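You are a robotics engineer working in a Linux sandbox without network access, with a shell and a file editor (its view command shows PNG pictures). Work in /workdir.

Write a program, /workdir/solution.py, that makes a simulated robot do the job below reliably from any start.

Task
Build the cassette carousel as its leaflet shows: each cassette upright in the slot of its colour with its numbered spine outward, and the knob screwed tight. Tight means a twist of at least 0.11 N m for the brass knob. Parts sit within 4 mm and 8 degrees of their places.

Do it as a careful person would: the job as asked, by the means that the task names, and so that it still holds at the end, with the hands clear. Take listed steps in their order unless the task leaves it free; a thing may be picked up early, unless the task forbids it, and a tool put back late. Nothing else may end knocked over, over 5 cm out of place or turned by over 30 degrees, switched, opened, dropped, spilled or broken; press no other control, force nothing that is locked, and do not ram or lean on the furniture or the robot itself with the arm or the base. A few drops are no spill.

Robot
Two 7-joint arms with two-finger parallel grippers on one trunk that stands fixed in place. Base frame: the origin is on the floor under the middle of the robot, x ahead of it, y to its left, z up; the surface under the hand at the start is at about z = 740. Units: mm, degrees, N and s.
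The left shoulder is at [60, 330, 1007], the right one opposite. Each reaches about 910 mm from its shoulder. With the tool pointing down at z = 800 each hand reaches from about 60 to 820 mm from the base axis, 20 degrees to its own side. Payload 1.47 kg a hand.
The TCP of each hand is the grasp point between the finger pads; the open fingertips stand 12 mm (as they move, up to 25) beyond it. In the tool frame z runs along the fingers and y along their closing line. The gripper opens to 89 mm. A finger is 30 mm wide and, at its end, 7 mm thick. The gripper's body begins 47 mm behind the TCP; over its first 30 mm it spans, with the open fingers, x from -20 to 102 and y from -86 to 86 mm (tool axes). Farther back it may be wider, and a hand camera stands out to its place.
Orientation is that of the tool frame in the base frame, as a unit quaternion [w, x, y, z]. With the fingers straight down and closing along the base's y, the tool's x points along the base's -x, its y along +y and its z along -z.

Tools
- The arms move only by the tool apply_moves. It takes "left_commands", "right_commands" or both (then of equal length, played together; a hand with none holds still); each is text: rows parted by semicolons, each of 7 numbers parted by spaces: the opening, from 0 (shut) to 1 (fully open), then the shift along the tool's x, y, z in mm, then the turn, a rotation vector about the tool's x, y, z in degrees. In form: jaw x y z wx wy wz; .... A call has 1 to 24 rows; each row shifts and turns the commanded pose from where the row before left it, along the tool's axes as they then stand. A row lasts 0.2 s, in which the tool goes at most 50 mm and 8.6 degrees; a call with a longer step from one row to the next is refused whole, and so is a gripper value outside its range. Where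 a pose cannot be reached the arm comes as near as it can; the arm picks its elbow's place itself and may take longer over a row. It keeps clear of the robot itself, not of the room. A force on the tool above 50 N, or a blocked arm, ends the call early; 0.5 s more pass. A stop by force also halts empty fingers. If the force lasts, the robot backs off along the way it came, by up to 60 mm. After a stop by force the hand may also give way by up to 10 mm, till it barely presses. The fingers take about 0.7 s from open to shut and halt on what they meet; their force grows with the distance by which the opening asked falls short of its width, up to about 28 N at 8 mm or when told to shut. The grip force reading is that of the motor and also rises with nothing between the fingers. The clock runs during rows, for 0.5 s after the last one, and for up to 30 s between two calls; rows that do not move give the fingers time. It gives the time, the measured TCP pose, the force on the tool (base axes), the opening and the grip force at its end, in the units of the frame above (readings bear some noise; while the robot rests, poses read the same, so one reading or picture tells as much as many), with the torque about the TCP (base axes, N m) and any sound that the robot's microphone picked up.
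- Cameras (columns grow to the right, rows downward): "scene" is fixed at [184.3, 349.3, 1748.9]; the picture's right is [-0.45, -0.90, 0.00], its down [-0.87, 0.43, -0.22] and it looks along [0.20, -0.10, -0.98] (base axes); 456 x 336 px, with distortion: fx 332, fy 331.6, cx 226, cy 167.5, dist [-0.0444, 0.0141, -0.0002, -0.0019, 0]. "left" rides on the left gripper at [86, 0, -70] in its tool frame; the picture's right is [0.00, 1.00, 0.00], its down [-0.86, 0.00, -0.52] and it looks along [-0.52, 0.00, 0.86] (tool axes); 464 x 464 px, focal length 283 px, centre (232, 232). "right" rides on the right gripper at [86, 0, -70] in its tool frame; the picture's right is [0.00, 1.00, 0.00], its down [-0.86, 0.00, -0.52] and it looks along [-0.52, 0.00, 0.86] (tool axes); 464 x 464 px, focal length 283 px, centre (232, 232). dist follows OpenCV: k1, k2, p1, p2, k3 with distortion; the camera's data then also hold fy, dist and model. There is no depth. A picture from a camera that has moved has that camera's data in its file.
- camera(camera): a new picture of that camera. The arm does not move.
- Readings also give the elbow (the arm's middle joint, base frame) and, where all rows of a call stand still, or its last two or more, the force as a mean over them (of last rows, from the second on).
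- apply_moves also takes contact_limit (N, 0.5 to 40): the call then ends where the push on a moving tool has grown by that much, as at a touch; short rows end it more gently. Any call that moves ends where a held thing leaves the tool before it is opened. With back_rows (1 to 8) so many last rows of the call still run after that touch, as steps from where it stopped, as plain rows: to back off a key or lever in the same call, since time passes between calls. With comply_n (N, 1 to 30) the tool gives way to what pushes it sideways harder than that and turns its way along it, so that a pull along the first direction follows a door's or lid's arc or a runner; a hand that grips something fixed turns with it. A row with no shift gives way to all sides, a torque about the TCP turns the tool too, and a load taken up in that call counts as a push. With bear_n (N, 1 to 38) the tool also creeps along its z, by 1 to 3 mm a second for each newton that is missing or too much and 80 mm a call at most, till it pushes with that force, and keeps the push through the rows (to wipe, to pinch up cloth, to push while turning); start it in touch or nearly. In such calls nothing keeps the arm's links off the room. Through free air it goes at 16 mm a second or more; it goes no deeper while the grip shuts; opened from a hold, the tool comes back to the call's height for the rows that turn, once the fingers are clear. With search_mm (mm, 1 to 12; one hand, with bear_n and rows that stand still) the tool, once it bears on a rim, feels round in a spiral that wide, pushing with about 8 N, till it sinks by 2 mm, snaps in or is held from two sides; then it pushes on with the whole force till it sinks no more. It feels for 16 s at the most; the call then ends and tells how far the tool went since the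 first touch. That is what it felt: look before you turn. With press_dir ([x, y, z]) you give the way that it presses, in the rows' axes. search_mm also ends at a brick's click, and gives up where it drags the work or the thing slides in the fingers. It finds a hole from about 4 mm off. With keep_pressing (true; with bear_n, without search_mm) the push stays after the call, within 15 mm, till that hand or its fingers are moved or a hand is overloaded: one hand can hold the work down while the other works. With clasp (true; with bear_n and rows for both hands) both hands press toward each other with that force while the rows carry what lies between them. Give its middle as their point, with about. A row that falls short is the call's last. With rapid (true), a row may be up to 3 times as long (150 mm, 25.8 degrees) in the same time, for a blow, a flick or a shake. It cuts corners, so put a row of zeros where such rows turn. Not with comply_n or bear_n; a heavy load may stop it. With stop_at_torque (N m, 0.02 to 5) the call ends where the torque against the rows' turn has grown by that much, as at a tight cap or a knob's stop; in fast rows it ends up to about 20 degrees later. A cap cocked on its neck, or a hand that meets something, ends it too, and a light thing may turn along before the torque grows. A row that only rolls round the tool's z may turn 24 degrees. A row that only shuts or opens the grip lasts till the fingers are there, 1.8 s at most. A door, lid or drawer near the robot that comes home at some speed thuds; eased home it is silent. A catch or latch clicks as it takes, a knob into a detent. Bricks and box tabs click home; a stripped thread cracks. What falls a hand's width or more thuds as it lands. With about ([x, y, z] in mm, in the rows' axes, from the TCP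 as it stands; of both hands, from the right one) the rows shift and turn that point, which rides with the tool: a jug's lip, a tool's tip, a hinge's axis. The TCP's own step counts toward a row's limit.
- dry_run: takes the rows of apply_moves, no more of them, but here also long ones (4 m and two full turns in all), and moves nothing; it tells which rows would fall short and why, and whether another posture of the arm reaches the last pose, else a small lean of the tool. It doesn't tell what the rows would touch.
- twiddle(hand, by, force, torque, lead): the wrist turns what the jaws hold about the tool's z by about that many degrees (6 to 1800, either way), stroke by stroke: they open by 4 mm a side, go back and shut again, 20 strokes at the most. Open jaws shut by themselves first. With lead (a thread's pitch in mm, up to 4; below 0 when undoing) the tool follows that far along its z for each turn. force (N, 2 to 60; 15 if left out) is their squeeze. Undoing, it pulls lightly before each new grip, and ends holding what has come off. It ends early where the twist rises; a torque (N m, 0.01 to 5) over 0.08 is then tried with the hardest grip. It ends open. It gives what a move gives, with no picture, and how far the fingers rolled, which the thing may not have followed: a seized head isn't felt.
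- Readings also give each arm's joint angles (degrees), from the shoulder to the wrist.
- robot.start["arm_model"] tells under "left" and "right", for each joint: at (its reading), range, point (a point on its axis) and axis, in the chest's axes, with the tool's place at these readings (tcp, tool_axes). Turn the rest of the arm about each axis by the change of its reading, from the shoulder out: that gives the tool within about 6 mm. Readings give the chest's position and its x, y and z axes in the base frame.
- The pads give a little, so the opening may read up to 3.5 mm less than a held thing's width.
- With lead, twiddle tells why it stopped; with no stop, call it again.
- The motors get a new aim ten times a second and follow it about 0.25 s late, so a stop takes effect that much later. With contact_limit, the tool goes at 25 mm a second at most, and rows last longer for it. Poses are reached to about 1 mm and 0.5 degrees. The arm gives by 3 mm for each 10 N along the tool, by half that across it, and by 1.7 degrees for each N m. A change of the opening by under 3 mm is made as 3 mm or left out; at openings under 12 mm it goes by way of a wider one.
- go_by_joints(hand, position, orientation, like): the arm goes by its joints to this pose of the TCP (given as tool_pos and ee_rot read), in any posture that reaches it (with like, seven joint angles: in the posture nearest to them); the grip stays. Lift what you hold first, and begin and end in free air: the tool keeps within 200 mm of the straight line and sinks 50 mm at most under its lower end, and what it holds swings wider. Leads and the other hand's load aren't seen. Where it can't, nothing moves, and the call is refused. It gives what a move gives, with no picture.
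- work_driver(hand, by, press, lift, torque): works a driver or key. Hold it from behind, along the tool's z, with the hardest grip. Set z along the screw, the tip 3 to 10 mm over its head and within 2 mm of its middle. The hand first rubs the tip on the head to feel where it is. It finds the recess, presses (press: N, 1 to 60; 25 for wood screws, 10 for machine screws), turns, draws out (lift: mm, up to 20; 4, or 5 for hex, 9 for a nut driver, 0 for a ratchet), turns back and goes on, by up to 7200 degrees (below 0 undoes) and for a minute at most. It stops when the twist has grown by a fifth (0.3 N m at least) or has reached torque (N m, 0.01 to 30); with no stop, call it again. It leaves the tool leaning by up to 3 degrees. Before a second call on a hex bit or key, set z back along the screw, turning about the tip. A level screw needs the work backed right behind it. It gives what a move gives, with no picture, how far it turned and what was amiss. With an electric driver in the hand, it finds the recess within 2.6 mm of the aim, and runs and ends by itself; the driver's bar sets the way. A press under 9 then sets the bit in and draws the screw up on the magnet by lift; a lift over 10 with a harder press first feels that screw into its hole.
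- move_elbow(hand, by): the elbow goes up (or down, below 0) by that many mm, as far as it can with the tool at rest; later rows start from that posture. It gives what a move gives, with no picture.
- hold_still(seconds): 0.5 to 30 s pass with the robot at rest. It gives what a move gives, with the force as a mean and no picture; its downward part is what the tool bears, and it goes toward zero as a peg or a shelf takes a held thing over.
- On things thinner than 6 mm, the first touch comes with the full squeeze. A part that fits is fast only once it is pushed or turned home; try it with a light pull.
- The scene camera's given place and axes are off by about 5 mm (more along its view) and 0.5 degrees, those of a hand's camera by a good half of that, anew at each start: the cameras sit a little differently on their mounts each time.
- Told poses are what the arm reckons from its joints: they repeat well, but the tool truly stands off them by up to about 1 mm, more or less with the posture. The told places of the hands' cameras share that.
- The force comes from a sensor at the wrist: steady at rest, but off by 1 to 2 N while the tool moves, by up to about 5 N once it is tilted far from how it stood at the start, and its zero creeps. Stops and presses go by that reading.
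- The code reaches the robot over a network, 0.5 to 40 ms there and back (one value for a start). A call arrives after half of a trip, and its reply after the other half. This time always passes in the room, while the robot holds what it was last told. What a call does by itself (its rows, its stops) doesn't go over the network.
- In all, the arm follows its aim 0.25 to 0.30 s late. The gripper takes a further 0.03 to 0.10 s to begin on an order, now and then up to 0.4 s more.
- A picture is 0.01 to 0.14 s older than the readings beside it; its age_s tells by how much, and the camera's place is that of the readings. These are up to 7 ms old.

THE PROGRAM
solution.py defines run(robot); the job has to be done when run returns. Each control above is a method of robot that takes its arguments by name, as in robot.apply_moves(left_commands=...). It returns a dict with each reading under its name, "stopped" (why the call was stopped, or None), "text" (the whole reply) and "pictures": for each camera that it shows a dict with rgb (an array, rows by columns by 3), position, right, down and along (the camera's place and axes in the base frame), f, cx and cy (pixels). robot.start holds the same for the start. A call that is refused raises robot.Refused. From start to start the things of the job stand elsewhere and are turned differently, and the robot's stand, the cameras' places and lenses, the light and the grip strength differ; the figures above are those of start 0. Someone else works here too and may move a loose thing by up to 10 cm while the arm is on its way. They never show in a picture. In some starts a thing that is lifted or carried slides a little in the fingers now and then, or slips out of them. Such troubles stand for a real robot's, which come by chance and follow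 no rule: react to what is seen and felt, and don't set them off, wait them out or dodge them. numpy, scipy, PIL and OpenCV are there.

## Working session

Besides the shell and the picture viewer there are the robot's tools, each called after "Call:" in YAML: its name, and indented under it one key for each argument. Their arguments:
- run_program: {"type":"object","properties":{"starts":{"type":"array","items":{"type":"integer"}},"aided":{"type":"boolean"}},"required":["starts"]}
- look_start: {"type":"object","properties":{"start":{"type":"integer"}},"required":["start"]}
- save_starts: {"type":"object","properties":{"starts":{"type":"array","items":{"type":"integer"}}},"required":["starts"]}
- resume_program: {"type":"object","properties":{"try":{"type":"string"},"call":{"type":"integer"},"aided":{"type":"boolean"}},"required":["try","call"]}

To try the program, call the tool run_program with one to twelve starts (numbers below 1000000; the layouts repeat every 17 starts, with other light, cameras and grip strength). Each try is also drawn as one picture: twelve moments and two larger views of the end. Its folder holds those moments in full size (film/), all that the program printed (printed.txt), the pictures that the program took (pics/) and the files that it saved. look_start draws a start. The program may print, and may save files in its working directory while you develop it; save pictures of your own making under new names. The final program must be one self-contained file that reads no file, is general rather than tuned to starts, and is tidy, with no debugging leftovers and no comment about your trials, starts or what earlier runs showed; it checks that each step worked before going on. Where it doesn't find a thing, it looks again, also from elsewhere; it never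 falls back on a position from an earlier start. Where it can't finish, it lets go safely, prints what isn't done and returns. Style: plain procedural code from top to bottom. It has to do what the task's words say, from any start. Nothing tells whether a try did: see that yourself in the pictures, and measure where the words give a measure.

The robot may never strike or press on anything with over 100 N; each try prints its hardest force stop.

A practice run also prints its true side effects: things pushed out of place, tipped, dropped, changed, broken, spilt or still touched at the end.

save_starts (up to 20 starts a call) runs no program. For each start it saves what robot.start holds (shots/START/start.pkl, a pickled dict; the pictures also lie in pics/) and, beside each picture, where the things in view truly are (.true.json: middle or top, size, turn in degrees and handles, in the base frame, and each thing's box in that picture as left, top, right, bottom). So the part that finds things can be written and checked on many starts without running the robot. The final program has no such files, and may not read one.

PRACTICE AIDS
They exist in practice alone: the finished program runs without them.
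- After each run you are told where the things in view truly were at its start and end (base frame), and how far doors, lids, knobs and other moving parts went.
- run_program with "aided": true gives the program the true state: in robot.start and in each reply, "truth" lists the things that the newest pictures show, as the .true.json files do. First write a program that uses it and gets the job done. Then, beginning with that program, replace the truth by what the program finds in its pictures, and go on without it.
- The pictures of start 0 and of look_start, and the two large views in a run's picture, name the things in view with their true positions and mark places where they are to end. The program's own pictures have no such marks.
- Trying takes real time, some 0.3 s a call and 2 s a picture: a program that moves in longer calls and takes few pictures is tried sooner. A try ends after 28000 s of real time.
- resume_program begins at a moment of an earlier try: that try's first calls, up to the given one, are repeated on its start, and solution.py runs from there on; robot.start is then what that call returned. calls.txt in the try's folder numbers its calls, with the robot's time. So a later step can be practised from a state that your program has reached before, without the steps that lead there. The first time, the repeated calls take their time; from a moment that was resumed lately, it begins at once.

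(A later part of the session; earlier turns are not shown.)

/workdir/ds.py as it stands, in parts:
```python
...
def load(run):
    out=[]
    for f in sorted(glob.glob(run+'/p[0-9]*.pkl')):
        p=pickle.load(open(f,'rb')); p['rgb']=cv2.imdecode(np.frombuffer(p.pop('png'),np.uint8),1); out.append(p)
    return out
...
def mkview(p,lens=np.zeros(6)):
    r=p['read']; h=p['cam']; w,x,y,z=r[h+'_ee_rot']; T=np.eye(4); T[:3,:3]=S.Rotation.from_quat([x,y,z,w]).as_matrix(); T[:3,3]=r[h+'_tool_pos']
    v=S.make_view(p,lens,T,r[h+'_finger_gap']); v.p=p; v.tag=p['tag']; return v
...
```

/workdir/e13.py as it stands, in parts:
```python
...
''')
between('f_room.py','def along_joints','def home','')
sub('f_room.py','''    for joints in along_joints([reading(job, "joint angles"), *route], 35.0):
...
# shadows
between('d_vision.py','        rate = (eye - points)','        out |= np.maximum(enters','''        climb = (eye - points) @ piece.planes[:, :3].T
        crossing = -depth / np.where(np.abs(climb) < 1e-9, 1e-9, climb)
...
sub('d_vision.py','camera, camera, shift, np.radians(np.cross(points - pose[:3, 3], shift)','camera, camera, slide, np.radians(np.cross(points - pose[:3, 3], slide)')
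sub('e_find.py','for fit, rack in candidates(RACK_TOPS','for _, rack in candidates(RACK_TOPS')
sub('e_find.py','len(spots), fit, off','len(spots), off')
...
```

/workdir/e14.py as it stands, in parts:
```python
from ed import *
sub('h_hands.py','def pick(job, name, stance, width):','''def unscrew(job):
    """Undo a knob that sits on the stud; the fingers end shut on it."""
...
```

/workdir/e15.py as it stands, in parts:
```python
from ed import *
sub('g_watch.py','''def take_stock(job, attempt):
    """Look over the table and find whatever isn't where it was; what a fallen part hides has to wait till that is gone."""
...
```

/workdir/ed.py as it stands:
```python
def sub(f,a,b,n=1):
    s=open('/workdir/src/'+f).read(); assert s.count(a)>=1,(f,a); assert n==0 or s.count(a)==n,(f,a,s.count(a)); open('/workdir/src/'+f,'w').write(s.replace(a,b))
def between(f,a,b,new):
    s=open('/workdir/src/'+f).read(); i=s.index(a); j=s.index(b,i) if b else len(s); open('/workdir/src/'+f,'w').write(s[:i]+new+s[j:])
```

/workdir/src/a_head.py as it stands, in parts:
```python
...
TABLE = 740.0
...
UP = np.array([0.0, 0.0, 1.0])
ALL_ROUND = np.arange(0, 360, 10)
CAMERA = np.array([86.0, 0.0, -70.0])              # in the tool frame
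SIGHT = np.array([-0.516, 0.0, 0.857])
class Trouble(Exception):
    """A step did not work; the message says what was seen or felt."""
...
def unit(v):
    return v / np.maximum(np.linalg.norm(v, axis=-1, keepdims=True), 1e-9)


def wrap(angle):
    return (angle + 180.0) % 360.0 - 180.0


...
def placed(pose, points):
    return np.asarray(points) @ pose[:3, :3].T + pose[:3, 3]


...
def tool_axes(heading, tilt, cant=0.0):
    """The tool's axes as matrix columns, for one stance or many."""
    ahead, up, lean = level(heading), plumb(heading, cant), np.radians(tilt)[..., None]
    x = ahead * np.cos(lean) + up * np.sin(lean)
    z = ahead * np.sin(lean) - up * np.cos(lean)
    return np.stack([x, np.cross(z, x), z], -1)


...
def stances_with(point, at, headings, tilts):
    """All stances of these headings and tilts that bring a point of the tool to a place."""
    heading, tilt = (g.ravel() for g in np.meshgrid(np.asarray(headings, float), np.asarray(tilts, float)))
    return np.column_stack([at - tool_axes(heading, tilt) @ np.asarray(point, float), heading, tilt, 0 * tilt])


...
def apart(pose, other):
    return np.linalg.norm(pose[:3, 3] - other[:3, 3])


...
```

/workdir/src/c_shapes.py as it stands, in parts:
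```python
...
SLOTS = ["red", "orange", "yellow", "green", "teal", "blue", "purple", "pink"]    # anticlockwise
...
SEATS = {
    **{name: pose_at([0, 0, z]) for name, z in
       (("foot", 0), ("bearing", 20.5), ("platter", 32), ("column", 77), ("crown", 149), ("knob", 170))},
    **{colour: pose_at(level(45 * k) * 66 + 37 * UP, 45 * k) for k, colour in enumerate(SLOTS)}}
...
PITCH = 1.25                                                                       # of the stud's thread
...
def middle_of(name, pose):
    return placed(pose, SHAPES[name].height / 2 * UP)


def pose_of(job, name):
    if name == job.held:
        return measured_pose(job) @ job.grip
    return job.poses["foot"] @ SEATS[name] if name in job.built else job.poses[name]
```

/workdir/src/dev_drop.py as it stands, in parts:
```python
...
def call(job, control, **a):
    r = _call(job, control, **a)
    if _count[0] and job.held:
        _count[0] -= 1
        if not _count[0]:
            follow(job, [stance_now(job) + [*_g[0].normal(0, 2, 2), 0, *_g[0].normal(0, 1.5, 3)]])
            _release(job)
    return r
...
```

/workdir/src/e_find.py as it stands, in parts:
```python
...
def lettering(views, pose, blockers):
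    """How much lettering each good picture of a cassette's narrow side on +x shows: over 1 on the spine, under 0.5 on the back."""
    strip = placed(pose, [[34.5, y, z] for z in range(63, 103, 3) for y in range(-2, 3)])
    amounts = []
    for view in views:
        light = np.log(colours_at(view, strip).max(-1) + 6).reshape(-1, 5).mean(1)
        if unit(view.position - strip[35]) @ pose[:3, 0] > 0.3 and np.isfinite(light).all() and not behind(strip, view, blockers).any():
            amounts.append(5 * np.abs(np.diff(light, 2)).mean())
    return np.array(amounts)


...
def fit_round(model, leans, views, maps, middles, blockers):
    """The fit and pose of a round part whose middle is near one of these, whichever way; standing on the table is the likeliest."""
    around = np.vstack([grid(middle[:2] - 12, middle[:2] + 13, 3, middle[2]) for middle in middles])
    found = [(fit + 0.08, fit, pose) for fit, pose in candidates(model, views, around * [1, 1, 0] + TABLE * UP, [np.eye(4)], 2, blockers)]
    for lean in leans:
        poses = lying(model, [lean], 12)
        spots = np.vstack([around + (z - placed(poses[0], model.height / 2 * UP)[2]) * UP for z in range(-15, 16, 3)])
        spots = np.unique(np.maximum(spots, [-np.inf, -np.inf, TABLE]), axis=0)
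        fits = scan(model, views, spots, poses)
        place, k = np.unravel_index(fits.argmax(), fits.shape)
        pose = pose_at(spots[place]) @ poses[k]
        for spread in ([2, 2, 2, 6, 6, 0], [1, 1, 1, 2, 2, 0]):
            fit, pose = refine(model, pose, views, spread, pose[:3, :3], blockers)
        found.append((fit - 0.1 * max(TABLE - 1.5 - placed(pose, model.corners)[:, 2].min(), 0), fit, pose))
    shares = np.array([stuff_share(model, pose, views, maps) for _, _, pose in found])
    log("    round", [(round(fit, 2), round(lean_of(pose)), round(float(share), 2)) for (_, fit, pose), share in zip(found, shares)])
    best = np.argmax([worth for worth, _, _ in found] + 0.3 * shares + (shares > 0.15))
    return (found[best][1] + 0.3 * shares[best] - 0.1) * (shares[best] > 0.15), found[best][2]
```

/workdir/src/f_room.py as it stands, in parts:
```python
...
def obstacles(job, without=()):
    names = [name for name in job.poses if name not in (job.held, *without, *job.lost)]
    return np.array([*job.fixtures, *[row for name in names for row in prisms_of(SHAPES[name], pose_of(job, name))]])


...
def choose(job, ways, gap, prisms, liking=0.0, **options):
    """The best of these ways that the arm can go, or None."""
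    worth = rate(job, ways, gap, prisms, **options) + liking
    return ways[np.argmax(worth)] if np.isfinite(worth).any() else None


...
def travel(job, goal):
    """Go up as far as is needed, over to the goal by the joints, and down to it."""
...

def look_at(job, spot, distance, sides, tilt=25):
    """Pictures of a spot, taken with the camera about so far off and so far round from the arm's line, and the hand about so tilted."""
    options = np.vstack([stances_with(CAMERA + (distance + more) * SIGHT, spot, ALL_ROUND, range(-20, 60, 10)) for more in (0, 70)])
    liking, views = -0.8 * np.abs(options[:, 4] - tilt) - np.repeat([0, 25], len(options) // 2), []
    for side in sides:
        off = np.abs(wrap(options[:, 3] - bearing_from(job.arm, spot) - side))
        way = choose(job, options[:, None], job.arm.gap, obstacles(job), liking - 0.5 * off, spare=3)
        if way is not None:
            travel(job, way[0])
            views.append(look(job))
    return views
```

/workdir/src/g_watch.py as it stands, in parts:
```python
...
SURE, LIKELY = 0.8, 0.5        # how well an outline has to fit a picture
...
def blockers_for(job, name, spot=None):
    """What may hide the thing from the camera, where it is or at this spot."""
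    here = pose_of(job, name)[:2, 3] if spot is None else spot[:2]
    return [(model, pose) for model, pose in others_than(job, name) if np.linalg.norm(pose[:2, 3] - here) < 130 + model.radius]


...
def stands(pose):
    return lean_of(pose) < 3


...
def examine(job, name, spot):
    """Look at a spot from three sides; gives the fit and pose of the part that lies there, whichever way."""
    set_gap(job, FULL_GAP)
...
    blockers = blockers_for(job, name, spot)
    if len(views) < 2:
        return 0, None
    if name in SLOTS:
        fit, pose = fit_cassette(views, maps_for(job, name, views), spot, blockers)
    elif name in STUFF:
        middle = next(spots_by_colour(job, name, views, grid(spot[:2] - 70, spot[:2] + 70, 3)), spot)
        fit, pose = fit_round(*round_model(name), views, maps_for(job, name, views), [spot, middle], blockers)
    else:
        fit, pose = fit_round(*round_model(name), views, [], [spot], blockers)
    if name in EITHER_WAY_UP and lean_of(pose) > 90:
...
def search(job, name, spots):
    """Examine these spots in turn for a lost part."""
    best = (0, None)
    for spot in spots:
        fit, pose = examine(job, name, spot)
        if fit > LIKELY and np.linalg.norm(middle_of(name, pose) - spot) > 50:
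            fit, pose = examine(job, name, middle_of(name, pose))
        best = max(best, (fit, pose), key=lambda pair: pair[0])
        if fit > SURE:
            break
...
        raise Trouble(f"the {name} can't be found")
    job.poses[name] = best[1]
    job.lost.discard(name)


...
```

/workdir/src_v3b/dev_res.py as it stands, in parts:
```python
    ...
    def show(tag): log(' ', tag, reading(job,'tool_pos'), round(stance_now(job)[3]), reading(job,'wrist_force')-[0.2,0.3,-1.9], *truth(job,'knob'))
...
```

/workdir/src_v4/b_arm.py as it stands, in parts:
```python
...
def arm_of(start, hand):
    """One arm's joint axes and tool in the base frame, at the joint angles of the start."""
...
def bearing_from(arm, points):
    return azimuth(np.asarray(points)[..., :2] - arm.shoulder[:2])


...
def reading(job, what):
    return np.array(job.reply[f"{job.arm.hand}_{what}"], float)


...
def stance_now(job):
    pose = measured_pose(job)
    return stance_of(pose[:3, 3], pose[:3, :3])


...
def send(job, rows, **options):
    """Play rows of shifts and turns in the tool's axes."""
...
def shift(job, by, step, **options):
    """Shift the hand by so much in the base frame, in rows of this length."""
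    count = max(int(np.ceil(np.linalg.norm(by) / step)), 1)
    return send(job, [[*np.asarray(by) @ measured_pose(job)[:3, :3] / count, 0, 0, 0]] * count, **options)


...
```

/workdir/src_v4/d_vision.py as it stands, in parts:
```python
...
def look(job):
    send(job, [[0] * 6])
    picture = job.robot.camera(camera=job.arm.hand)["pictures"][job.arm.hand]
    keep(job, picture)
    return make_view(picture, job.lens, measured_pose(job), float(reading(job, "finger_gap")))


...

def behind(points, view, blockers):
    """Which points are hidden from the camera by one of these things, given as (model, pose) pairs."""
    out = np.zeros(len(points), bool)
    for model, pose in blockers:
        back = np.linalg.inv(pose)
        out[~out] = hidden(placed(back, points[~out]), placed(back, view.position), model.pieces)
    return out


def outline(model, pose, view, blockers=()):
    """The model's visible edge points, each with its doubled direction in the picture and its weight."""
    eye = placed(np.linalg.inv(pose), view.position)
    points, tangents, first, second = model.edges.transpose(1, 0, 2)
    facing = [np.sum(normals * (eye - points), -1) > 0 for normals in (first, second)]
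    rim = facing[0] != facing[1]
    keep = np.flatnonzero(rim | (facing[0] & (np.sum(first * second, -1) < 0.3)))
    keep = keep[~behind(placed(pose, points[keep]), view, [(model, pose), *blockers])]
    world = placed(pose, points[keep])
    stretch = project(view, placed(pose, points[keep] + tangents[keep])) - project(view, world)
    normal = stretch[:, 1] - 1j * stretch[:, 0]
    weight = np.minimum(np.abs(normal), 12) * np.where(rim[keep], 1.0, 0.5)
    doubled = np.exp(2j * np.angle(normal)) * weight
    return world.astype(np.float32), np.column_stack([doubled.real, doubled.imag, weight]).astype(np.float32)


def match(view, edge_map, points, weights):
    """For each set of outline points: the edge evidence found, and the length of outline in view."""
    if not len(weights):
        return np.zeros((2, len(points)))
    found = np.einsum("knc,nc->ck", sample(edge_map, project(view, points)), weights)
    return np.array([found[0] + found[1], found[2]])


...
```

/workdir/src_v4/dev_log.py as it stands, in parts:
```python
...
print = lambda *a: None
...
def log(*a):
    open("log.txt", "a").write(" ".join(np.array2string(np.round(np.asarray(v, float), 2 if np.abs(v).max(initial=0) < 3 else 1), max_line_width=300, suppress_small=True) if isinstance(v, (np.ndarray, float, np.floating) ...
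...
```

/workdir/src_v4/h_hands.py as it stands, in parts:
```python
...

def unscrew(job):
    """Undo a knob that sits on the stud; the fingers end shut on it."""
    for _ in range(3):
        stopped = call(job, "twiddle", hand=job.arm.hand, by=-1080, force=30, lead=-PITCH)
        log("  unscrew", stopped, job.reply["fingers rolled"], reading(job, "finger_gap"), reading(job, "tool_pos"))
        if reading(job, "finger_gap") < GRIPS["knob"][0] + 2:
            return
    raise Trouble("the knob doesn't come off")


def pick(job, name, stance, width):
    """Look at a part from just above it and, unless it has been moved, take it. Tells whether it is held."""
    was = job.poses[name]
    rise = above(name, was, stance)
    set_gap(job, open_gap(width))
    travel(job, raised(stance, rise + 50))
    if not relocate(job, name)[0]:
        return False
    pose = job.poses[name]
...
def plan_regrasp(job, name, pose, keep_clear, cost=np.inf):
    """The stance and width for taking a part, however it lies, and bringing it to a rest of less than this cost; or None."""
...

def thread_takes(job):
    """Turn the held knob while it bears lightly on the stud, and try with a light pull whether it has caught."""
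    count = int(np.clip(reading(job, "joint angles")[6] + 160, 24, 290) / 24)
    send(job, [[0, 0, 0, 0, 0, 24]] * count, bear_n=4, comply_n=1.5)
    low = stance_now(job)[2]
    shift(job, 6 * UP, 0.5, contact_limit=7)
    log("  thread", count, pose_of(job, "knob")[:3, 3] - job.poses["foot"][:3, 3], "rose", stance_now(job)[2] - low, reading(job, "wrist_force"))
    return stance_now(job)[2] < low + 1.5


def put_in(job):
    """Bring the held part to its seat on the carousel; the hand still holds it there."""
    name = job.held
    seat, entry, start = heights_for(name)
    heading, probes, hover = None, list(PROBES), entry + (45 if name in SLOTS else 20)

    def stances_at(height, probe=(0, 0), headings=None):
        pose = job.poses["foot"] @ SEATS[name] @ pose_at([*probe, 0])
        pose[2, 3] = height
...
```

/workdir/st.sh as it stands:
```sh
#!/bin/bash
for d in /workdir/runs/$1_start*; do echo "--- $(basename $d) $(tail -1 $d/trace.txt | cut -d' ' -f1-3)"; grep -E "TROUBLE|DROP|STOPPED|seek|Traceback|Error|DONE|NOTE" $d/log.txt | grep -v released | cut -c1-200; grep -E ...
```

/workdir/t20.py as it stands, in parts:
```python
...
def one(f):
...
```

```bash
cd /workdir && ./st.sh 037 2>&1 | cut -c1-150; ls runs/037_start31 | head -5; tail -5 runs/037_start31/log.txt | cut -c1-200
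```

```text
--- 037_start14 875 1193.0 1309
DROP bearing from [569.4  87.1 943.6] foot [567.6  87.5]
DROP platter from [568.5  87.4 951. ] foot [568.   87.8]
DROP column from [401.1 225.7 867.9] foot [567.6  87.6]
DROP knob from [404.9 352.6 937.9] foot [568.1  87.8]
TROUBLE the knob can't be found
TROUBLE the knob can't be found
TROUBLE the knob can't be found
TROUBLE the knob can't be found
TROUBLE the knob can't be found
DONE ['knob', 'tightening the knob']
  grip yellow 0.22 1.09 [-0.1 -0.  -7.6] 0.34
--- 037_start27 1214 1995.9 2211
DROP bearing from [501.2 183.5 944.2] foot [497.8 183.1]
DROP platter from [514.5  67.8 959.6] foot [496.9 182.4]
DROP column from [347.5 -51.3 931.5] foot [497.6 182.6]
DROP knob from [500.2 180.9 944.2] foot [497.2 183.2]
TROUBLE the knob can't be found
TROUBLE the knob can't be found
DONE []
  grip column 0.4 1.2 [ 3.1  0.  -0. ] 169.8
  grip green 0.34 1.05 [ -0.5   0.  -12.3] 0.31
--- 037_start3 950 1473.5 1622
DROP platter from [635.7  88.  952.4] foot [635.   88.6]
DROP column from [564.5 136.7 934.2] foot [635.4  89. ]
DROP crown from [638.   89.9 943.6] foot [636.1  88.5]
DROP knob from [634.9  87.9 943.6] foot [635.5  88.8]
TROUBLE the knob doesn't come off
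  seek knob 0.68 [635.7  88.6 918. ]
TROUBLE the fingers didn't close on the knob as they should
TROUBLE the knob can't be found
TROUBLE the knob can't be found
TROUBLE the knob can't be found
DONE ['knob', 'tightening the knob']
  relocate knob 0.45 [521.9 186.3 740. ] 0. moved [-113.1   97.8]
--- 037_start30 519 806.7 1116
DROP bearing from [648.9  68.9 944.2] foot [651.1  70.1]
DROP platter from [654.5  68.2 950.4] foot [650.2  69.5]
  seek platter 0.33 [796.3 159.9 779.9]
TROUBLE the platter isn't where it was
  seek platter 0.33 [796.3 159.8 779.4]
TROUBLE the platter isn't where it was
  seek platter 0.33 [796.2 159.9 779.6]
TROUBLE the platter isn't where it was
  seek platter 0.33 [796.3 159.8 779.9]
TROUBLE the platter isn't where it was
  seek platter 0.34 [796.2 159.9 779.6]
TROUBLE the platter isn't where it was
DONE ['platter', 'column', 'green', 'yellow', 'orange', 'crown', 'knob', 'tightening the knob']
  relocate platter 0.16 [795.8 160.4 779.9] 11. moved [-0.34  0.5 ]
  relocate platter 0.18 [796.5 160.2 779.4] 73.3 moved [0.33 0.14]
  relocate platter 0.15 [796.1 160.6 779.6] 2.29 moved [0.09 0.55]
  relocate platter 0.15 [795.7 160.2 779.9] -177.9 moved [-0.26  0.32]
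  relocate platter 0.16 [796.  160.3 779.6] 157.7 moved [0.04 0.39]
--- 037_start31 550 732.2 915
DROP bearing from [423.1 145.  869.7] foot [567.7  86.5]
DROP column from [493.1 151.4 914.1] foot [633.3  48.8]
DROP crown from [634.1  48.2 944.1] foot [634.1  50. ]
  relocate crown 0.52 [634.2  51.  895.3] -179.6 moved [-0.08  1.8 ]
--- 037_start7 624 997.4 1198
TROUBLE the platter left the fingers
DROP column from [339.6 111.4 919.6] foot [484.9 109.6]
DROP crown from [485.5 112.4 943.8] foot [485.  110.1]
TROUBLE the knob left the fingers
DONE []
log.txt
p000.pkl
p001.pkl
p002.pkl
p003.pkl
  travel [465.9 -40.6 940.9 -40.1  -0.1   0. ] to [433.9  46.2 940.3  80.    0.    0. ] up 940.9 via 0 cost 0. least 61.9
  pic 76 call 550
  vote crown 0.54 [396.7 -28.3 752. ]
    round [(0.35, 0, 0.7), (0.8, 2, 0.74), (0.75, 6, 0.74), (0.32, 52, 0.65), (0.25, 75, 0.44), (0.2, 92, 0.62), (0.44, 141, 0.66), (1.01, 176, 0.73), (1.09, 178, 0.73)]
  examined crown 1.21 [397.3 -29.6 749.9] lean 178.2 x [-1.    0.   -0.02]
```

```bash
cd /workdir && cat > lg.sh <<'E'
#!/bin/bash
# lg.sh RUN PATTERN N : the log from the first match on, without travel lines and repeated picture lines
awk -v p="$2" '$0~p{f=1} f' runs/$1/log.txt | grep -vE "^  travel|^  stock [a-z]+ [01]\.[6-9]|^  stock [a-z]+ 1|    sink|    skin" | awk '/^  pic/{k=$0; sub(/^  pic [0-9]+ call [0-9]+/,"",k); if(k==last) next; last=k} {print}' | head -${3:-40} | cut -c1-${4:-170}
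E
chmod +x lg.sh; ./lg.sh 037_start31 "DROP crown" 40; echo; ./lg.sh 037_start3 "DROP knob" 62 150
```

```text
DROP crown from [634.1  48.2 944.1] foot [634.1  50. ]
TROUBLE released
  pic 57 call 444 crown [634.0, 50.0, 899.0] y-73.0 t1 z[889.0, 910.0]
  vote crown 0.32 [658.  48. 932.]
  vote crown 0.42 [648.  35. 884.]
    round [(0.93, 2, 0.83), (0.67, 7, 0.85), (0.32, 45, 0.76), (0.28, 75, 0.76), (0.27, 88, 0.89), (0.4, 135, 0.75), (0.92, 178, 0.83), (0.95, 178, 0.83)]
  examined crown 1.1 [634.1  49.5 885.4] lean 178.1 x [-1.   -0.    0.02]
  vote crown 0.44 [636.1  30.5 896. ]
    round [(0.92, 2, 0.79), (0.55, 13, 0.8), (0.37, 49, 0.72), (0.27, 71, 0.77), (0.21, 92, 0.61), (0.42, 135, 0.71), (0.55, 162, 0.79), (0.94, 178, 0.8)]
  examined crown 1.08 [634.2  49.5 885.3] lean 178.3 x [-1.   -0.    0.01]
== crown 643.6
foot [633.7  49.7 740. ] spare 10.7 reach 638.5
  pic 69 call 499
  inspect foot 0.87 0.43
  inspect green 0.88 [-0.6   0.85 -1.73]
  inspect yellow 1.07 [-1.19  0.81 -0.67]
  inspect orange 1.01 [-1.13 -0.19  0.05]
  regrasp crown -29.1 [630.9  42.6 898.4 242.4 -50.    1.1] 83.6 lean -60 tilt 71.3 tried 0
  relocate crown 0.52 [634.2  51.  895.3] -179.6 moved [-0.08  1.8 ]
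  picked crown [630.9  44.4 898.4 242.8 -50.    1.1] gap 82.3
  pic 73 call 527 crown [415.0, -14.0, 797.0] y160.0 t122 z[742.0, 851.0]
  grip crown 0.56 0.56 [0. 0. 0.] 59.7
  rest crown -60 [412.2 -16.5 780.5  40.   71.5   0. ]
    ! apply_moves call 530  the force on the tool changed by as much as  [-1.4 -2.   3.7]
    ! apply_moves call 531  the force on the tool changed by as much as  [-1.  -2.   3.4]
  pic 74 call 540
  vote crown 0.54 [396.7 -28.3 752. ]
    round [(0.35, 0, 0.7), (0.8, 2, 0.74), (0.75, 6, 0.74), (0.32, 52, 0.65), (0.25, 75, 0.44), (0.2, 92, 0.62), (0.44, 141, 0.66), (1.01, 176, 0.73), (1.09, 178, 0.73)]
  examined crown 1.21 [397.3 -29.6 749.9] lean 178.2 x [-1.    0.   -0.02]

DROP knob from [634.9  87.9 943.6] foot [635.5  88.8]
TROUBLE released
  pic 67 call 509 knob [634.0, 90.0, 933.0] y-96.0 t0 z[917.0, 948.0]
  vote knob 0.58 [631.9  84.  932. ]
  vote knob 0.99 [636.9  86.  932. ]
    round [(1.02, 1, 1.0), (0.91, 10, 1.0), (0.65, 45, 1.0), (0.48, 76, 1.0), (0.48, 96, 1.0), (0.54, 136, 0.99), (0.55, 155, 1.0), (0.52, 173, 0.96)]
  examined knob 1.22 [634.8  88.8 933.5] lean 0. x [1. 0. 0.]
== knob 735.9
foot [635.4  88.9 740. ] spare 8.5 reach 624.1
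  pic 76 call 545
  relocate knob 1.06 [634.9  88.6 918. ] 0. moved [ 0.12 -0.25]
  unscrew None -771. 47.2 [634.3  89.8 955. ]
  unscrew None -316. 47.6 [635.   90.5 956. ]
    ! twiddle call 553 it turns too hard, or the strokes slip, at ab [ 0.6 -0.6  0. ]
  unscrew it turns too hard, or the strokes slip, at about 0.51 N m -232. 47.6 [635.   91.4 956.4]
TROUBLE the knob doesn't come off
== knob 961.1
foot [634.6  89.9 740. ] spare 9. reach 623.
  pic 83 call 584 teal [551.0, 256.0, 798.0] y-90.0 t0 z[744.0, 853.0]
  relocate knob 0.45 [521.9 186.3 740. ] 0. moved [-113.1   97.8]
  seek knob 0.68 [635.7  88.6 918. ]
    ! twiddle call 603 the jaws are shut, and hold nothing [ 0.5 -0.5 -0.3]
  unscrew the jaws are shut, and hold nothing 0. 0. [636.1  88.7 952.7]
  picked knob [636.1  88.7 952.7 -50.1  -0.1   0.2] gap 0.
TROUBLE the fingers didn't close on the knob as they should
  pic 86 call 611 teal [551.0, 256.0, 798.0] y-90.0 t0 z[744.0, 853.0]
  stock knob 0.16 2.91
  vote knob 0.45 [553.9 174.  764. ]
  pic 92 call 631 teal [551.0, 256.0, 798.0] y-90.0 t0 z[744.0, 853.0] knob [551.0, 172.0, 755.0] y153.0 t74 z[730.0, 780.0]
  vote knob 0.31 [546.9 161.  764. ]
    round [(0.19, 0, 0.26), (0.26, 1, 0.1), (0.3, 30, 0.22), (0.3, 47, 0.24), (0.33, 72, 0.27), (0.32, 88, 0.25), (0.26, 132, 0.24), (0.23, 160, 0.23)
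  examined knob 0.31 [550.9 170.7 757.3] lean 72.4 x [-0.28 -0.12 -0.95]
  vote knob 0.19 [559.9 234.  752. ]
  pic 95 call 653 teal [567.0, 246.0, 799.0] y-90.0 t13 z[744.0, 855.0] knob [551.0, 172.0, 755.0] y153.0 t74 z[730.0, 780.0]
  pic 96 call 660 teal [566.0, 256.0, 798.0] y-90.0 t0 z[744.0, 853.0] knob [551.0, 172.0, 755.0] y153.0 t74 z[730.0, 780.0]
  pic 97 call 668 teal [548.0, 254.0, 799.0] y-91.0 t3 z[744.0, 854.0] knob [551.0, 172.0, 755.0] y153.0 t74 z[730.0, 780.0]
  vote knob 0.4 [555.9 173.  764. ]
    round [(0.2, 0, 0.27), (0.2, 0, 0.14), (0.27, 7, 0.27), (0.25, 27, 0.33), (0.24, 51, 0.25), (0.56, 77, 0.48), (0.22, 96, 0.21), (0.28, 138, 0.13),
  examined knob 0.6 [552.6 169.9 755. ] lean 77.5 x [ 0.07  0.21 -0.98]
  pic 98 call 677 teal [545.0, 256.0, 798.0] y-90.0 t0 z[744.0, 853.0] knob [551.0, 172.0, 755.0] y153.0 t74 z[730.0, 780.0]
  vote knob 0.34 [596.6 156.9 884. ]
    round [(0.21, 0, 0.28), (0.0, 0, 0.07), (0.55, 2, 0.05), (0.51, 22, 0.05), (0.45, 55, 0.05), (0.42, 74, 0.08), (0.34, 91, 0.06), (0.29, 135, 0.06)
  examined knob 0.2 [550.7 169.7 755.5] lean 0. x [1. 0. 0.]
  vote knob 0.16 [1033.9 -180.   752. ]
  vote knob 0.16 [997.9 456.  752. ]
  vote knob 0.09 [1017.9  491.   752. ]
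    round [(0.29, 0, 0.06), (0.26, 3, 0.06), (0.29, 25, 0.07), (0.27, 44, 0.07), (0.28, 77, 0.07), (0.28, 91, 0.07), (0.34, 134, 0.06), (0.26, 162, 0.
  examined knob 0. [1037.   479.5  755.5] lean 0. x [1. 0. 0.]
TROUBLE the knob can't be found
  vote knob 0.45 [553.9 174.  764. ]
  vote knob 0.31 [546.9 161.  764. ]
    round [(0.17, 0, 0.26), (0.3, 7, 0.1), (0.26, 21, 0.1), (0.32, 46, 0.25), (0.33, 69, 0.26), (0.3, 92, 0.25), (0.26, 140, 0.24), (0.24, 160, 0.24),
  examined knob 0.31 [550.8 169.6 757.3] lean 69.2 x [-0.35 -0.08 -0.93]
  vote knob 0.17 [367.9 384.  752. ]
  vote knob 0.23 [345.9 422.  752. ]
    round [(0.1, 0, 0.01), (0.13, 5, 0.02), (0.13, 26, 0.02), (0.16, 52, 0.22), (0.13, 76, 0.04), (0.19, 88, 0.24), (0.19, 136, 0.2), (0.22, 161, 0.23
  examined knob 0.19 [346.2 414.9 760.4] lean 161.4 x [-0.48 -0.82 -0.29]
  vote knob 0.15 [547.9 234.  764. ]
  pic 116 call 776 teal [546.0, 256.0, 799.0] y-91.0 t0 z[744.0, 853.0] knob [551.0, 172.0, 755.0] y153.0 t74 z[730.0, 780.0]
  pic 117 call 782 teal [546.0, 256.0, 798.0] y-91.0 t0 z[744.0, 853.0] knob [551.0, 172.0, 755.0] y153.0 t74 z[730.0, 780.0]
  vote knob 0.39 [552.9 173.  764. ]
    round [(0.21, 0, 0.43), (0.14, 0, 0.16), (0.21, 2, 0.14), (0.26, 25, 0.41), (0.24, 47, 0.22), (0.47, 76, 0.47), (0.32, 90, 0.17), (0.34, 134, 0.42
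```

```bash
cd /workdir && ./lg.sh 037_start30 "DROP platter" 22; echo; ./lg.sh 037_start27 "DROP knob" 200 130 | grep -v "round\|vote" | head -60; grep -n "pic" runs/037_start14/log.txt | grep knob | sed -n 1,4p
```

```text
DROP platter from [654.5  68.2 950.4] foot [650.2  69.5]
TROUBLE released
  pic 24 call 190 platter [797.0, 161.0, 763.0] y-153.0 t180 z[740.0, 786.0]
  rough platter 0.28 [968.6 -78.9 763.2] 0.
    round [(0.17, 0, 1.0), (0.18, 6, 1.0), (0.21, 6, 1.0), (0.23, 13, 1.0), (0.2, 21, 1.0), (0.19, 45, 1.0), (0.21, 61, 1.0), (0.25, 69, 1.0)]
  examined platter 0.45 [961.8 -67.8 848. ] lean 68.9 x [ 0.28 -0.4  -0.87]
  rough platter 0.34 [786.9 156.  792. ] 16.
    round [(0.19, 0, 1.0), (1.04, 0, 1.0), (1.04, 0, 1.0), (0.61, 9, 1.0), (0.61, 9, 1.0), (0.17, 42, 1.0), (0.15, 63, 1.0), (0.13, 69, 1.0)]
  examined platter 1.24 [796.1 159.9 803. ] lean 0. x [0.98 0.19 0.  ]
== platter 339.1
foot [651.   70.6 740. ] spare 22.3 reach 645.7
  pic 36 call 242
  relocate platter 0.16 [795.8 160.4 779.9] 11. moved [-0.34  0.5 ]
  seek platter 0.33 [796.3 159.9 779.9]
TROUBLE the platter isn't where it was
  stock platter 0.3 0.17
  rough platter 0.3 [ 957.4 -148.2  763.2] 0.
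  rough platter 0.52 [803.  155.9 778. ] 8.
  pic 45 call 282 platter [797.0, 161.0, 763.0] y-153.0 t180 z[740.0, 786.0]
    round [(0.17, 0, 1.0), (1.03, 0, 1.0), (1.03, 0, 1.0), (1.0, 1, 1.0), (0.52, 10, 1.0), (0.11, 45, 1.0), (0.09, 59, 1.0), (0.11, 67, 1.0)]
  examined platter 1.23 [796.1 160.  802.6] lean 0. x [0.25 0.97 0.  ]
== platter 438.1

DROP knob from [500.2 180.9 944.2] foot [497.2 183.2]
TROUBLE released
  pic 80 call 622 knob [600.0, 203.0, 755.0] y-111.0 t74 z[733.0, 777.0]
  examined knob 0.5 [602.7 205.3 756.1] lean 175.3 x [-1.    0.    0.02]
  examined knob 0. [200.8 435.9 755.5] lean 0. x [1. 0. 0.]
  examined knob 0.16 [185.3 180.7 763.6] lean 51.7 x [-0.57 -0.25 -0.78]
TROUBLE the knob can't be found
  examined knob 0.39 [606.6 203.7 755.5] lean 0. x [1. 0. 0.]
  examined knob 0. [196.9 440.2 756.7] lean 58. x [ 0.52 -0.12 -0.84]
  examined knob 0. [199.6 273.7 761.3] lean 74.8 x [ 0.26  0.   -0.96]
TROUBLE the knob can't be found
  examined knob 0.55 [599.2 204.6 753.4] lean 87.6 x [ 0.04  0.01 -1.  ]
  examined knob 0.24 [200.8 439.1 755.4] lean 92.7 x [-0.05  0.   -1.  ]
  examined knob 0.28 [173.5 197.6 763.2] lean 75.8 x [ 0.24  0.   -0.97]
  examined knob 0. [434.3 248.1 796.6] lean 71.8 x [ 0.25  0.18 -0.95]
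== knob 1211.4
foot [498. 183. 740.] spare 58.6 reach 462.2
    then knob 10.4 [605.1  38.9 772.1  60.  -20.   -0. ] 31.6 lean -12 tilt 58. tried 0
  regrasp knob -46.5 [635.6 255.6 772.3  47.7  20.   -0. ] 31.6 lean -90 tilt 17.6 tried 0
  drag knob [616.  215.7 794.5  60.    0.    0. ] [35.  60.6  0.   0.   0.   0. ]
    ! apply_moves call 874  the force on the tool changed by as much as  [-0.6  0.2  1.1]
    ! apply_moves call 875  the force on the tool changed by as much as  [-0.5  0.   1. ]
  pic 128 call 885 knob [606.0, 212.0, 756.0] y30.0 t96 z[733.0, 779.0]
  examined knob 0.81 [605.6 212.4 755.4] lean 93. x [ 0.02 -0.05 -1.  ]
  regrasp knob 18.4 [602.  294.5 771.6  94.3 -30.    0. ] 31.6 lean -12 tilt 51. tried 0
  drag knob [613.5 226.8 796.1  20.    0.    0. ] [ 0. 70.  0.  0.  0.  0.]
    ! apply_moves call 904  the force on the tool changed by as much as  [-0.6  0.1  0.7]
    ! apply_moves call 905  the force on the tool changed by as much as  [-0.3  0.1  0.5]
  pic 131 call 914
  examined knob 0.91 [600.1 237.7 754. ] lean 179.7 x [-1. -0. -0.]
    then knob -0.25 [580.1  13.7 772.5  20.  -10.   -0. ] 31.6 lean -12 tilt 68. tried 0
  regrasp knob -52.3 [600.1 317.3 772.1  89.9 -30.    0. ] 31.6 lean -90 tilt 59.7 tried 0
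  drag knob [609.3 245.4 794.6  40.    0.    0. ] [ 0. 70.  0.  0.  0.  0.]
    ! apply_moves call 932  the force on the tool changed by as much as  [-0.1  0.1  0.6]
    ! apply_moves call 933  the force on the tool changed by as much as  [-0.1  0.3  0.8]
  pic 134 call 942 knob [599.0, 238.0, 756.0] y55.0 t174 z[739.0, 774.0]
  examined knob 1. [598.9 238.4 755.2] lean 173.7 x [-1.    0.    0.08]
    then knob -0.1 [580.1  13.7 772.5  20.  -10.    0. ] 31.6 lean -12 tilt 68. tried 0
  regrasp knob -69.3 [600.  319.2 769.3  88.5 -40.   -0. ] 31.6 lean -90 tilt 56.3 tried 0
  drag knob [609.  246.9 796.8  40.    0.    0. ] [ 0. 70.  0.  0.  0.  0.]
    ! apply_moves call 960  the force on the tool changed by as much as  [-0.5  0.1  1.2]
    ! apply_moves call 961  the force on the tool changed by as much as  [-0.2  0.5  1. ]
  pic 137 call 970 knob [599.0, 237.0, 756.0] y56.0 t175 z[739.0, 773.0]
  examined knob 1. [599.1 237.4 754.7] lean 175.3 x [-1.    0.    0.07]
    then knob -0.11 [580.1  13.7 772.5  20.  -10.    0. ] 31.6 lean -12 tilt 68. tried 0
  regrasp knob -89.5 [602.9 299.4 771.7 -71.4 -20.    1.6] 31.6 lean -90 tilt 65.6 tried 0
  drag knob [609.1 245.5 796.1  40.    0.    0. ] [ 0. 70.  0.  0.  0.  0.]
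    ! apply_moves call 988  the force on the tool changed by as much as  [-0.3  0.3  1. ]
    ! apply_moves call 989  the force on the tool changed by as much as  [-0.1 -0.2  1. ]
  pic 140 call 998 knob [599.0, 236.0, 756.0] y60.0 t177 z[739.0, 773.0]
  examined knob 1.01 [599.2 236.9 754.7] lean 176.9 x [-1.    0.    0.05]
    then knob -0.12 [580.1  13.7 772.5  20.  -10.    0. ] 31.6 lean -12 tilt 68. tried 0
  regrasp knob -48. [598.4 316.  772.7  90.9 -30.    0. ] 31.6 lean -90 tilt 56.9 tried 0
  drag knob [607.8 244.5 795.8  40.    0.    0. ] [ 0. 70.  0.  0.  0.  0.]
    ! apply_moves call 1016  the force on the tool changed by as much as  [-0.2  0.2  0.8]
    ! apply_moves call 1017  the force on the tool changed by as much as  [-0.3  0.1  0.5]
  pic 143 call 1026 knob [600.0, 235.0, 756.0] y58.0 t178 z[739.0, 772.0]
  examined knob 1.02 [599.7 235.5 754.8] lean 177.6 x [ 0.67 -0.74 -0.02]
    then knob -0.1 [580.1  13.7 772.5  20.  -10.    0. ] 31.6 lean -12 tilt 68. tried 0
  regrasp knob -48.2 [599.1 314.7 772.8  90.7 -30.    0. ] 31.6 lean -90 tilt 57.6 tried 0
284:  picked knob [405.6 355.6 775.1  30.    0.    0. ] gap 31.6
288:  pic 57 call 422 knob [-1031.0, 294.0, 15.0] y-2.0 t74 z[-7.0, 37.0]
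289:  pic 58 call 425 knob [-1031.0, 294.0, 15.0] y-2.0 t74 z[-7.0, 37.0]
290:  pic 59 call 428 knob [-1031.0, 294.0, 15.0] y-2.0 t74 z[-7.0, 37.0]
```

```bash
cd /workdir && cat > t32.py <<'E'
import glob,re,os,numpy as np
n=0;picks={}
for d in sorted(glob.glob('runs/0*_start*')):
    if not os.path.exists(d+'/log.txt'): continue
    L=open(d+'/log.txt').read().splitlines(); last=None
    for i,l in enumerate(L):
        m=re.match(r'  picked (\w+) \[(.*?)\]',l)
        if m: last=(m[1],np.array(m[2].split(),float)[:3],i); k=m[1] if m[1] in('foot','bearing','platter','column','crown','knob') else 'cas'; picks[k]=picks.get(k,0)+1
        m=re.match(r'TROUBLE the (\w+) left the fingers',l)
        if m and last:
            nxt=next((re.search(m[1]+r' (\[.*?\] y\S+ t\d+)',x) for x in L[i:i+30] if x.startswith('  pic') and m[1]+' [' in x),None)
            steps=[x.split()[0] for x in L[last[2]+1:i] if x.split()[0] in('travel','grip','aim','rest')]
            print(d[5:],m[1],last[1].round(),steps,'->',nxt and nxt[1])
print(picks)
E
python3 t32.py
```

```text
026_start1 bearing [525. 370. 766.] ['travel'] -> None
026_start1 orange [649. 352. 851.] ['travel'] -> None
026_start2 purple [598. 348. 851.] ['travel'] -> None
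027_start12 bearing [591. 265. 766.] ['travel'] -> None
027_start12 teal [649. 356. 851.] ['travel'] -> None
027_start5 pink [702. 394. 851.] ['travel'] -> None
029_start15 blue [702. 302. 851.] ['travel'] -> [681.0, 368.0, 766.0] y157.0 t90
030_start1 orange [648. 352. 851.] ['travel'] -> [569.0, 296.0, 748.0] y-5.0 t90
030_start12 green [648. 494. 851.] ['travel'] -> [648.0, 493.0, 798.0] y-90.0 t0
030_start4 purple [598. 348. 851.] ['travel'] -> [597.0, 348.0, 798.0] y-90.0 t0
031_start23 platter [760. -22. 796.] ['travel', 'travel'] -> [703.0, -48.0, 763.0] y-108.0 t0
031_start23 yellow [501. 251. 847.] ['travel'] -> [572.0, 188.0, 774.0] y-154.0 t90
031_start25 platter [ 738. -142.  796.] ['travel'] -> [745.0, -141.0, 763.0] y-8.0 t0
036_start27 platter [493. -56. 796.] ['travel'] -> [501.0, -53.0, 763.0] y-178.0 t0
036_start27 orange [398. 403. 851.] ['travel'] -> [322.0, 430.0, 784.0] y-108.0 t101
037_start7 platter [ 481. -114.  796.] ['travel'] -> [481.0, -83.0, 763.0] y-85.0 t0
037_start7 knob [322. 209. 775.] [] -> [230.0, 225.0, 755.0] y-105.0 t74
{'bearing': 56, 'platter': 51, 'column': 56, 'cas': 287, 'crown': 43, 'knob': 54, 'foot': 18}
```

```bash
cd /workdir && python3 - <<'E'
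from ed import *
sub('d_vision.py','''def behind(points, view, blockers):
    """Which points are hidden from the camera by''','''def behind(points, eye, blockers):
    """Which points are hidden from the eye by''')
sub('d_vision.py',"placed(back, view.position)","placed(back, eye)")
sub('d_vision.py',"behind(placed(pose, points[keep]), view, ","behind(placed(pose, points[keep]), view.position, ")
sub('e_find.py','''        if unit(view.position - strip[35]) @ pose[:3, 0] > 0.3 and np.isfinite(light).all() and not behind(strip, view, blockers).any():
''','''        facing = unit(view.position - strip[35]) @ pose[:3, 0] > 0.3
        if facing and np.isfinite(light).all() and not behind(strip, view.position, blockers).any():
''')
between('f_room.py','def look_at(',None,'''def look_at(job, spot, distance, sides, tilt=25, blockers=()):
    """Pictures of a spot, taken with the camera about so far off and so far round from the arm's line, and the hand about so tilted."""
    options = np.vstack([stances_with(CAMERA + (distance + more) * SIGHT, spot, ALL_ROUND, range(-20, 60, 10)) for more in (0, 70)])
    blind = behind(options[:, :3] + tool_axes(*options[:, 3:].T) @ CAMERA, spot, blockers)
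    liking, views = -0.8 * np.abs(options[:, 4] - tilt) - np.repeat([0, 25], len(options) // 2) - 40 * blind, []
    for side in sides:
        off = np.abs(wrap(options[:, 3] - bearing_from(job.arm, spot) - side))
        way = choose(job, options[:, None], job.arm.gap, obstacles(job), liking - 0.5 * off, spare=3)
        if way is not None:
            travel(job, way[0])
            views.append(look(job))
    return views
''')
sub('g_watch.py','''    views = look_at(job, spot, {"platter": 380, "knob": 200}.get(name, 270), (-120, 0, 120), tilt=0)
    blockers = blockers_for(job, name, spot)
''','''    blockers = blockers_for(job, name, spot)
    views = look_at(job, spot, {"platter": 380, "knob": 200}.get(name, 270), (-120, 0, 120), 0, blockers)
''')
sub('g_watch.py','''    best = (0, None)
    for spot in spots:
        fit, pose = examine(job, name, spot)
        if fit > LIKELY and np.linalg.norm(middle_of(name, pose) - spot) > 50:
            fit, pose = examine(job, name, middle_of(name, pose))
        best = max(best, (fit, pose), key=lambda pair: pair[0])
        if fit > SURE:
            break
    if best[0] < (0.75 if name in SLOTS else LIKELY):
        raise Trouble(f"the {name} can't be found")
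    job.poses[name] = best[1]
    job.lost.discard(name)
''','''    found = [(0, None)]
    for spot in spots:
        fit, pose = examine(job, name, spot)
        if fit > LIKELY and np.linalg.norm(middle_of(name, pose) - spot) > 50:
            found.append((fit - 0.05, pose))
            fit, pose = examine(job, name, middle_of(name, pose))
        found.append((fit, pose))
        if fit > SURE:
            break
    fit, pose = max(found, key=lambda pair: pair[0])
    if fit < (0.75 if name in SLOTS else LIKELY):
        raise Trouble(f"the {name} can't be found")
    job.poses[name] = pose
    job.lost.discard(name)
    if name in ("column", "crown") and stands(pose) and apart(pose, job.poses["foot"] @ SEATS[name]) < 5:
        job.built.append(name)
''')
sub('e_find.py','''        found.append((fit - 0.1 * max(TABLE - 1.5''','''        found.append((fit + 0.06 * stands(pose) - 0.1 * max(TABLE - 1.5''')
between('h_hands.py','def unscrew(','def pick(','''def is_fast(job):
    """Try with a light pull whether what the fingers hold stays where it is."""
    low = stance_now(job)[2]
    shift(job, 6 * UP, 0.5, contact_limit=7)
    log("  pull rose", stance_now(job)[2] - low, reading(job, "wrist_force"))
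    return stance_now(job)[2] < low + 1.5


def unscrew(job):
    """Undo the knob that the fingers hold on the stud, till it lifts."""
    for _ in range(5):
        if not is_fast(job):
            return
        call(job, "twiddle", hand=job.arm.hand, by=-720, force=30, lead=-PITCH)
        log("  unscrew", job.reply["stopped"], job.reply["fingers rolled"], reading(job, "finger_gap"), reading(job, "tool_pos"))
        send(job, [[0] * 6])
    raise Trouble("the knob doesn't come off")


''')
between('h_hands.py','def thread_takes(','def put_in(','''def thread_takes(job):
    """Turn the held knob while it bears lightly on the stud, and try whether it has caught."""
    count = int(np.clip(reading(job, "joint angles")[6] + 160, 24, 290) / 24)
    send(job, [[0, 0, 0, 0, 0, 24]] * count, bear_n=4, comply_n=1.5)
    log("  thread", count, pose_of(job, "knob")[:3, 3] - job.poses["foot"][:3, 3])
    return is_fast(job)


''')
E
./mk.sh dev_log.py; grep -n "behind(" src/*.py | cut -c1-120; cat > t33.py <<'E'
from t20 import *
from types import SimpleNamespace
import time,resource
S.log=lambda *a: print(*[np.round(v,2) if isinstance(v,(np.ndarray,float)) else v for v in a],flush=True); S.set_gap=lambda *a:None
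d='runs/037_start31'; n='crown'
ps=[one(f'{d}/p{k:03d}.pkl') for k in (74,75,76)]; j=SimpleNamespace(**ps[0]['job']); vs=[mkview(p,j.lens) for p in ps]
st=pickle.load(open(f"shots/{int(d.split('start')[1])%17}/start.pkl",'rb')); j.arm=S.arm_of(st,'left'); j.reply=ps[-1]['read']; j.arm.gap=89
S.look_at=lambda *a,**k:vs
S.search(j,n,[np.array([397,-29,750.])])
show([p['rgb'] for p in ps]+[one(f'{d}/p{k:03d}.pkl')['rgb'] for k in (63,64,73)],3)
t=time.time(); print(S.plan_regrasp(j,n,j.poses[n],()),time.time()-t,resource.getrusage(0).ru_maxrss/1e3)
E
OMP_NUM_THREADS=1 timeout 400 python3 -u t33.py | cut -c1-200 | tail -20
```

```text
src/d_vision.py:77:def behind(points, eye, blockers):
src/d_vision.py:93:    keep = keep[~behind(placed(pose, points[keep]), view.position, [(model, pose), *blockers])]
src/e_find.py:69:        if facing and np.isfinite(light).all() and not behind(strip, view.position, blockers).any():
src/f_room.py:182:    blind = behind(options[:, :3] + tool_axes(*options[:, 3:].T) @ CAMERA, spot, blockers)
  vote crown 0.5441555 [396. -30. 752.]
    round [(0.32, 0, 0.7), (0.3, 0, 0.67), (0.8, 2, 0.74), (0.74, 3, 0.73), (0.32, 52, 0.65), (0.18, 78, 0.61), (0.18, 90, 0.62), (0.44, 140, 0.66), (1.0, 178, 0.73), (1.08, 178, 0.73)]
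  examined crown 1.2 [397.27 -29.62 749.89] lean 178.21 x [-1.    0.   -0.02]
```

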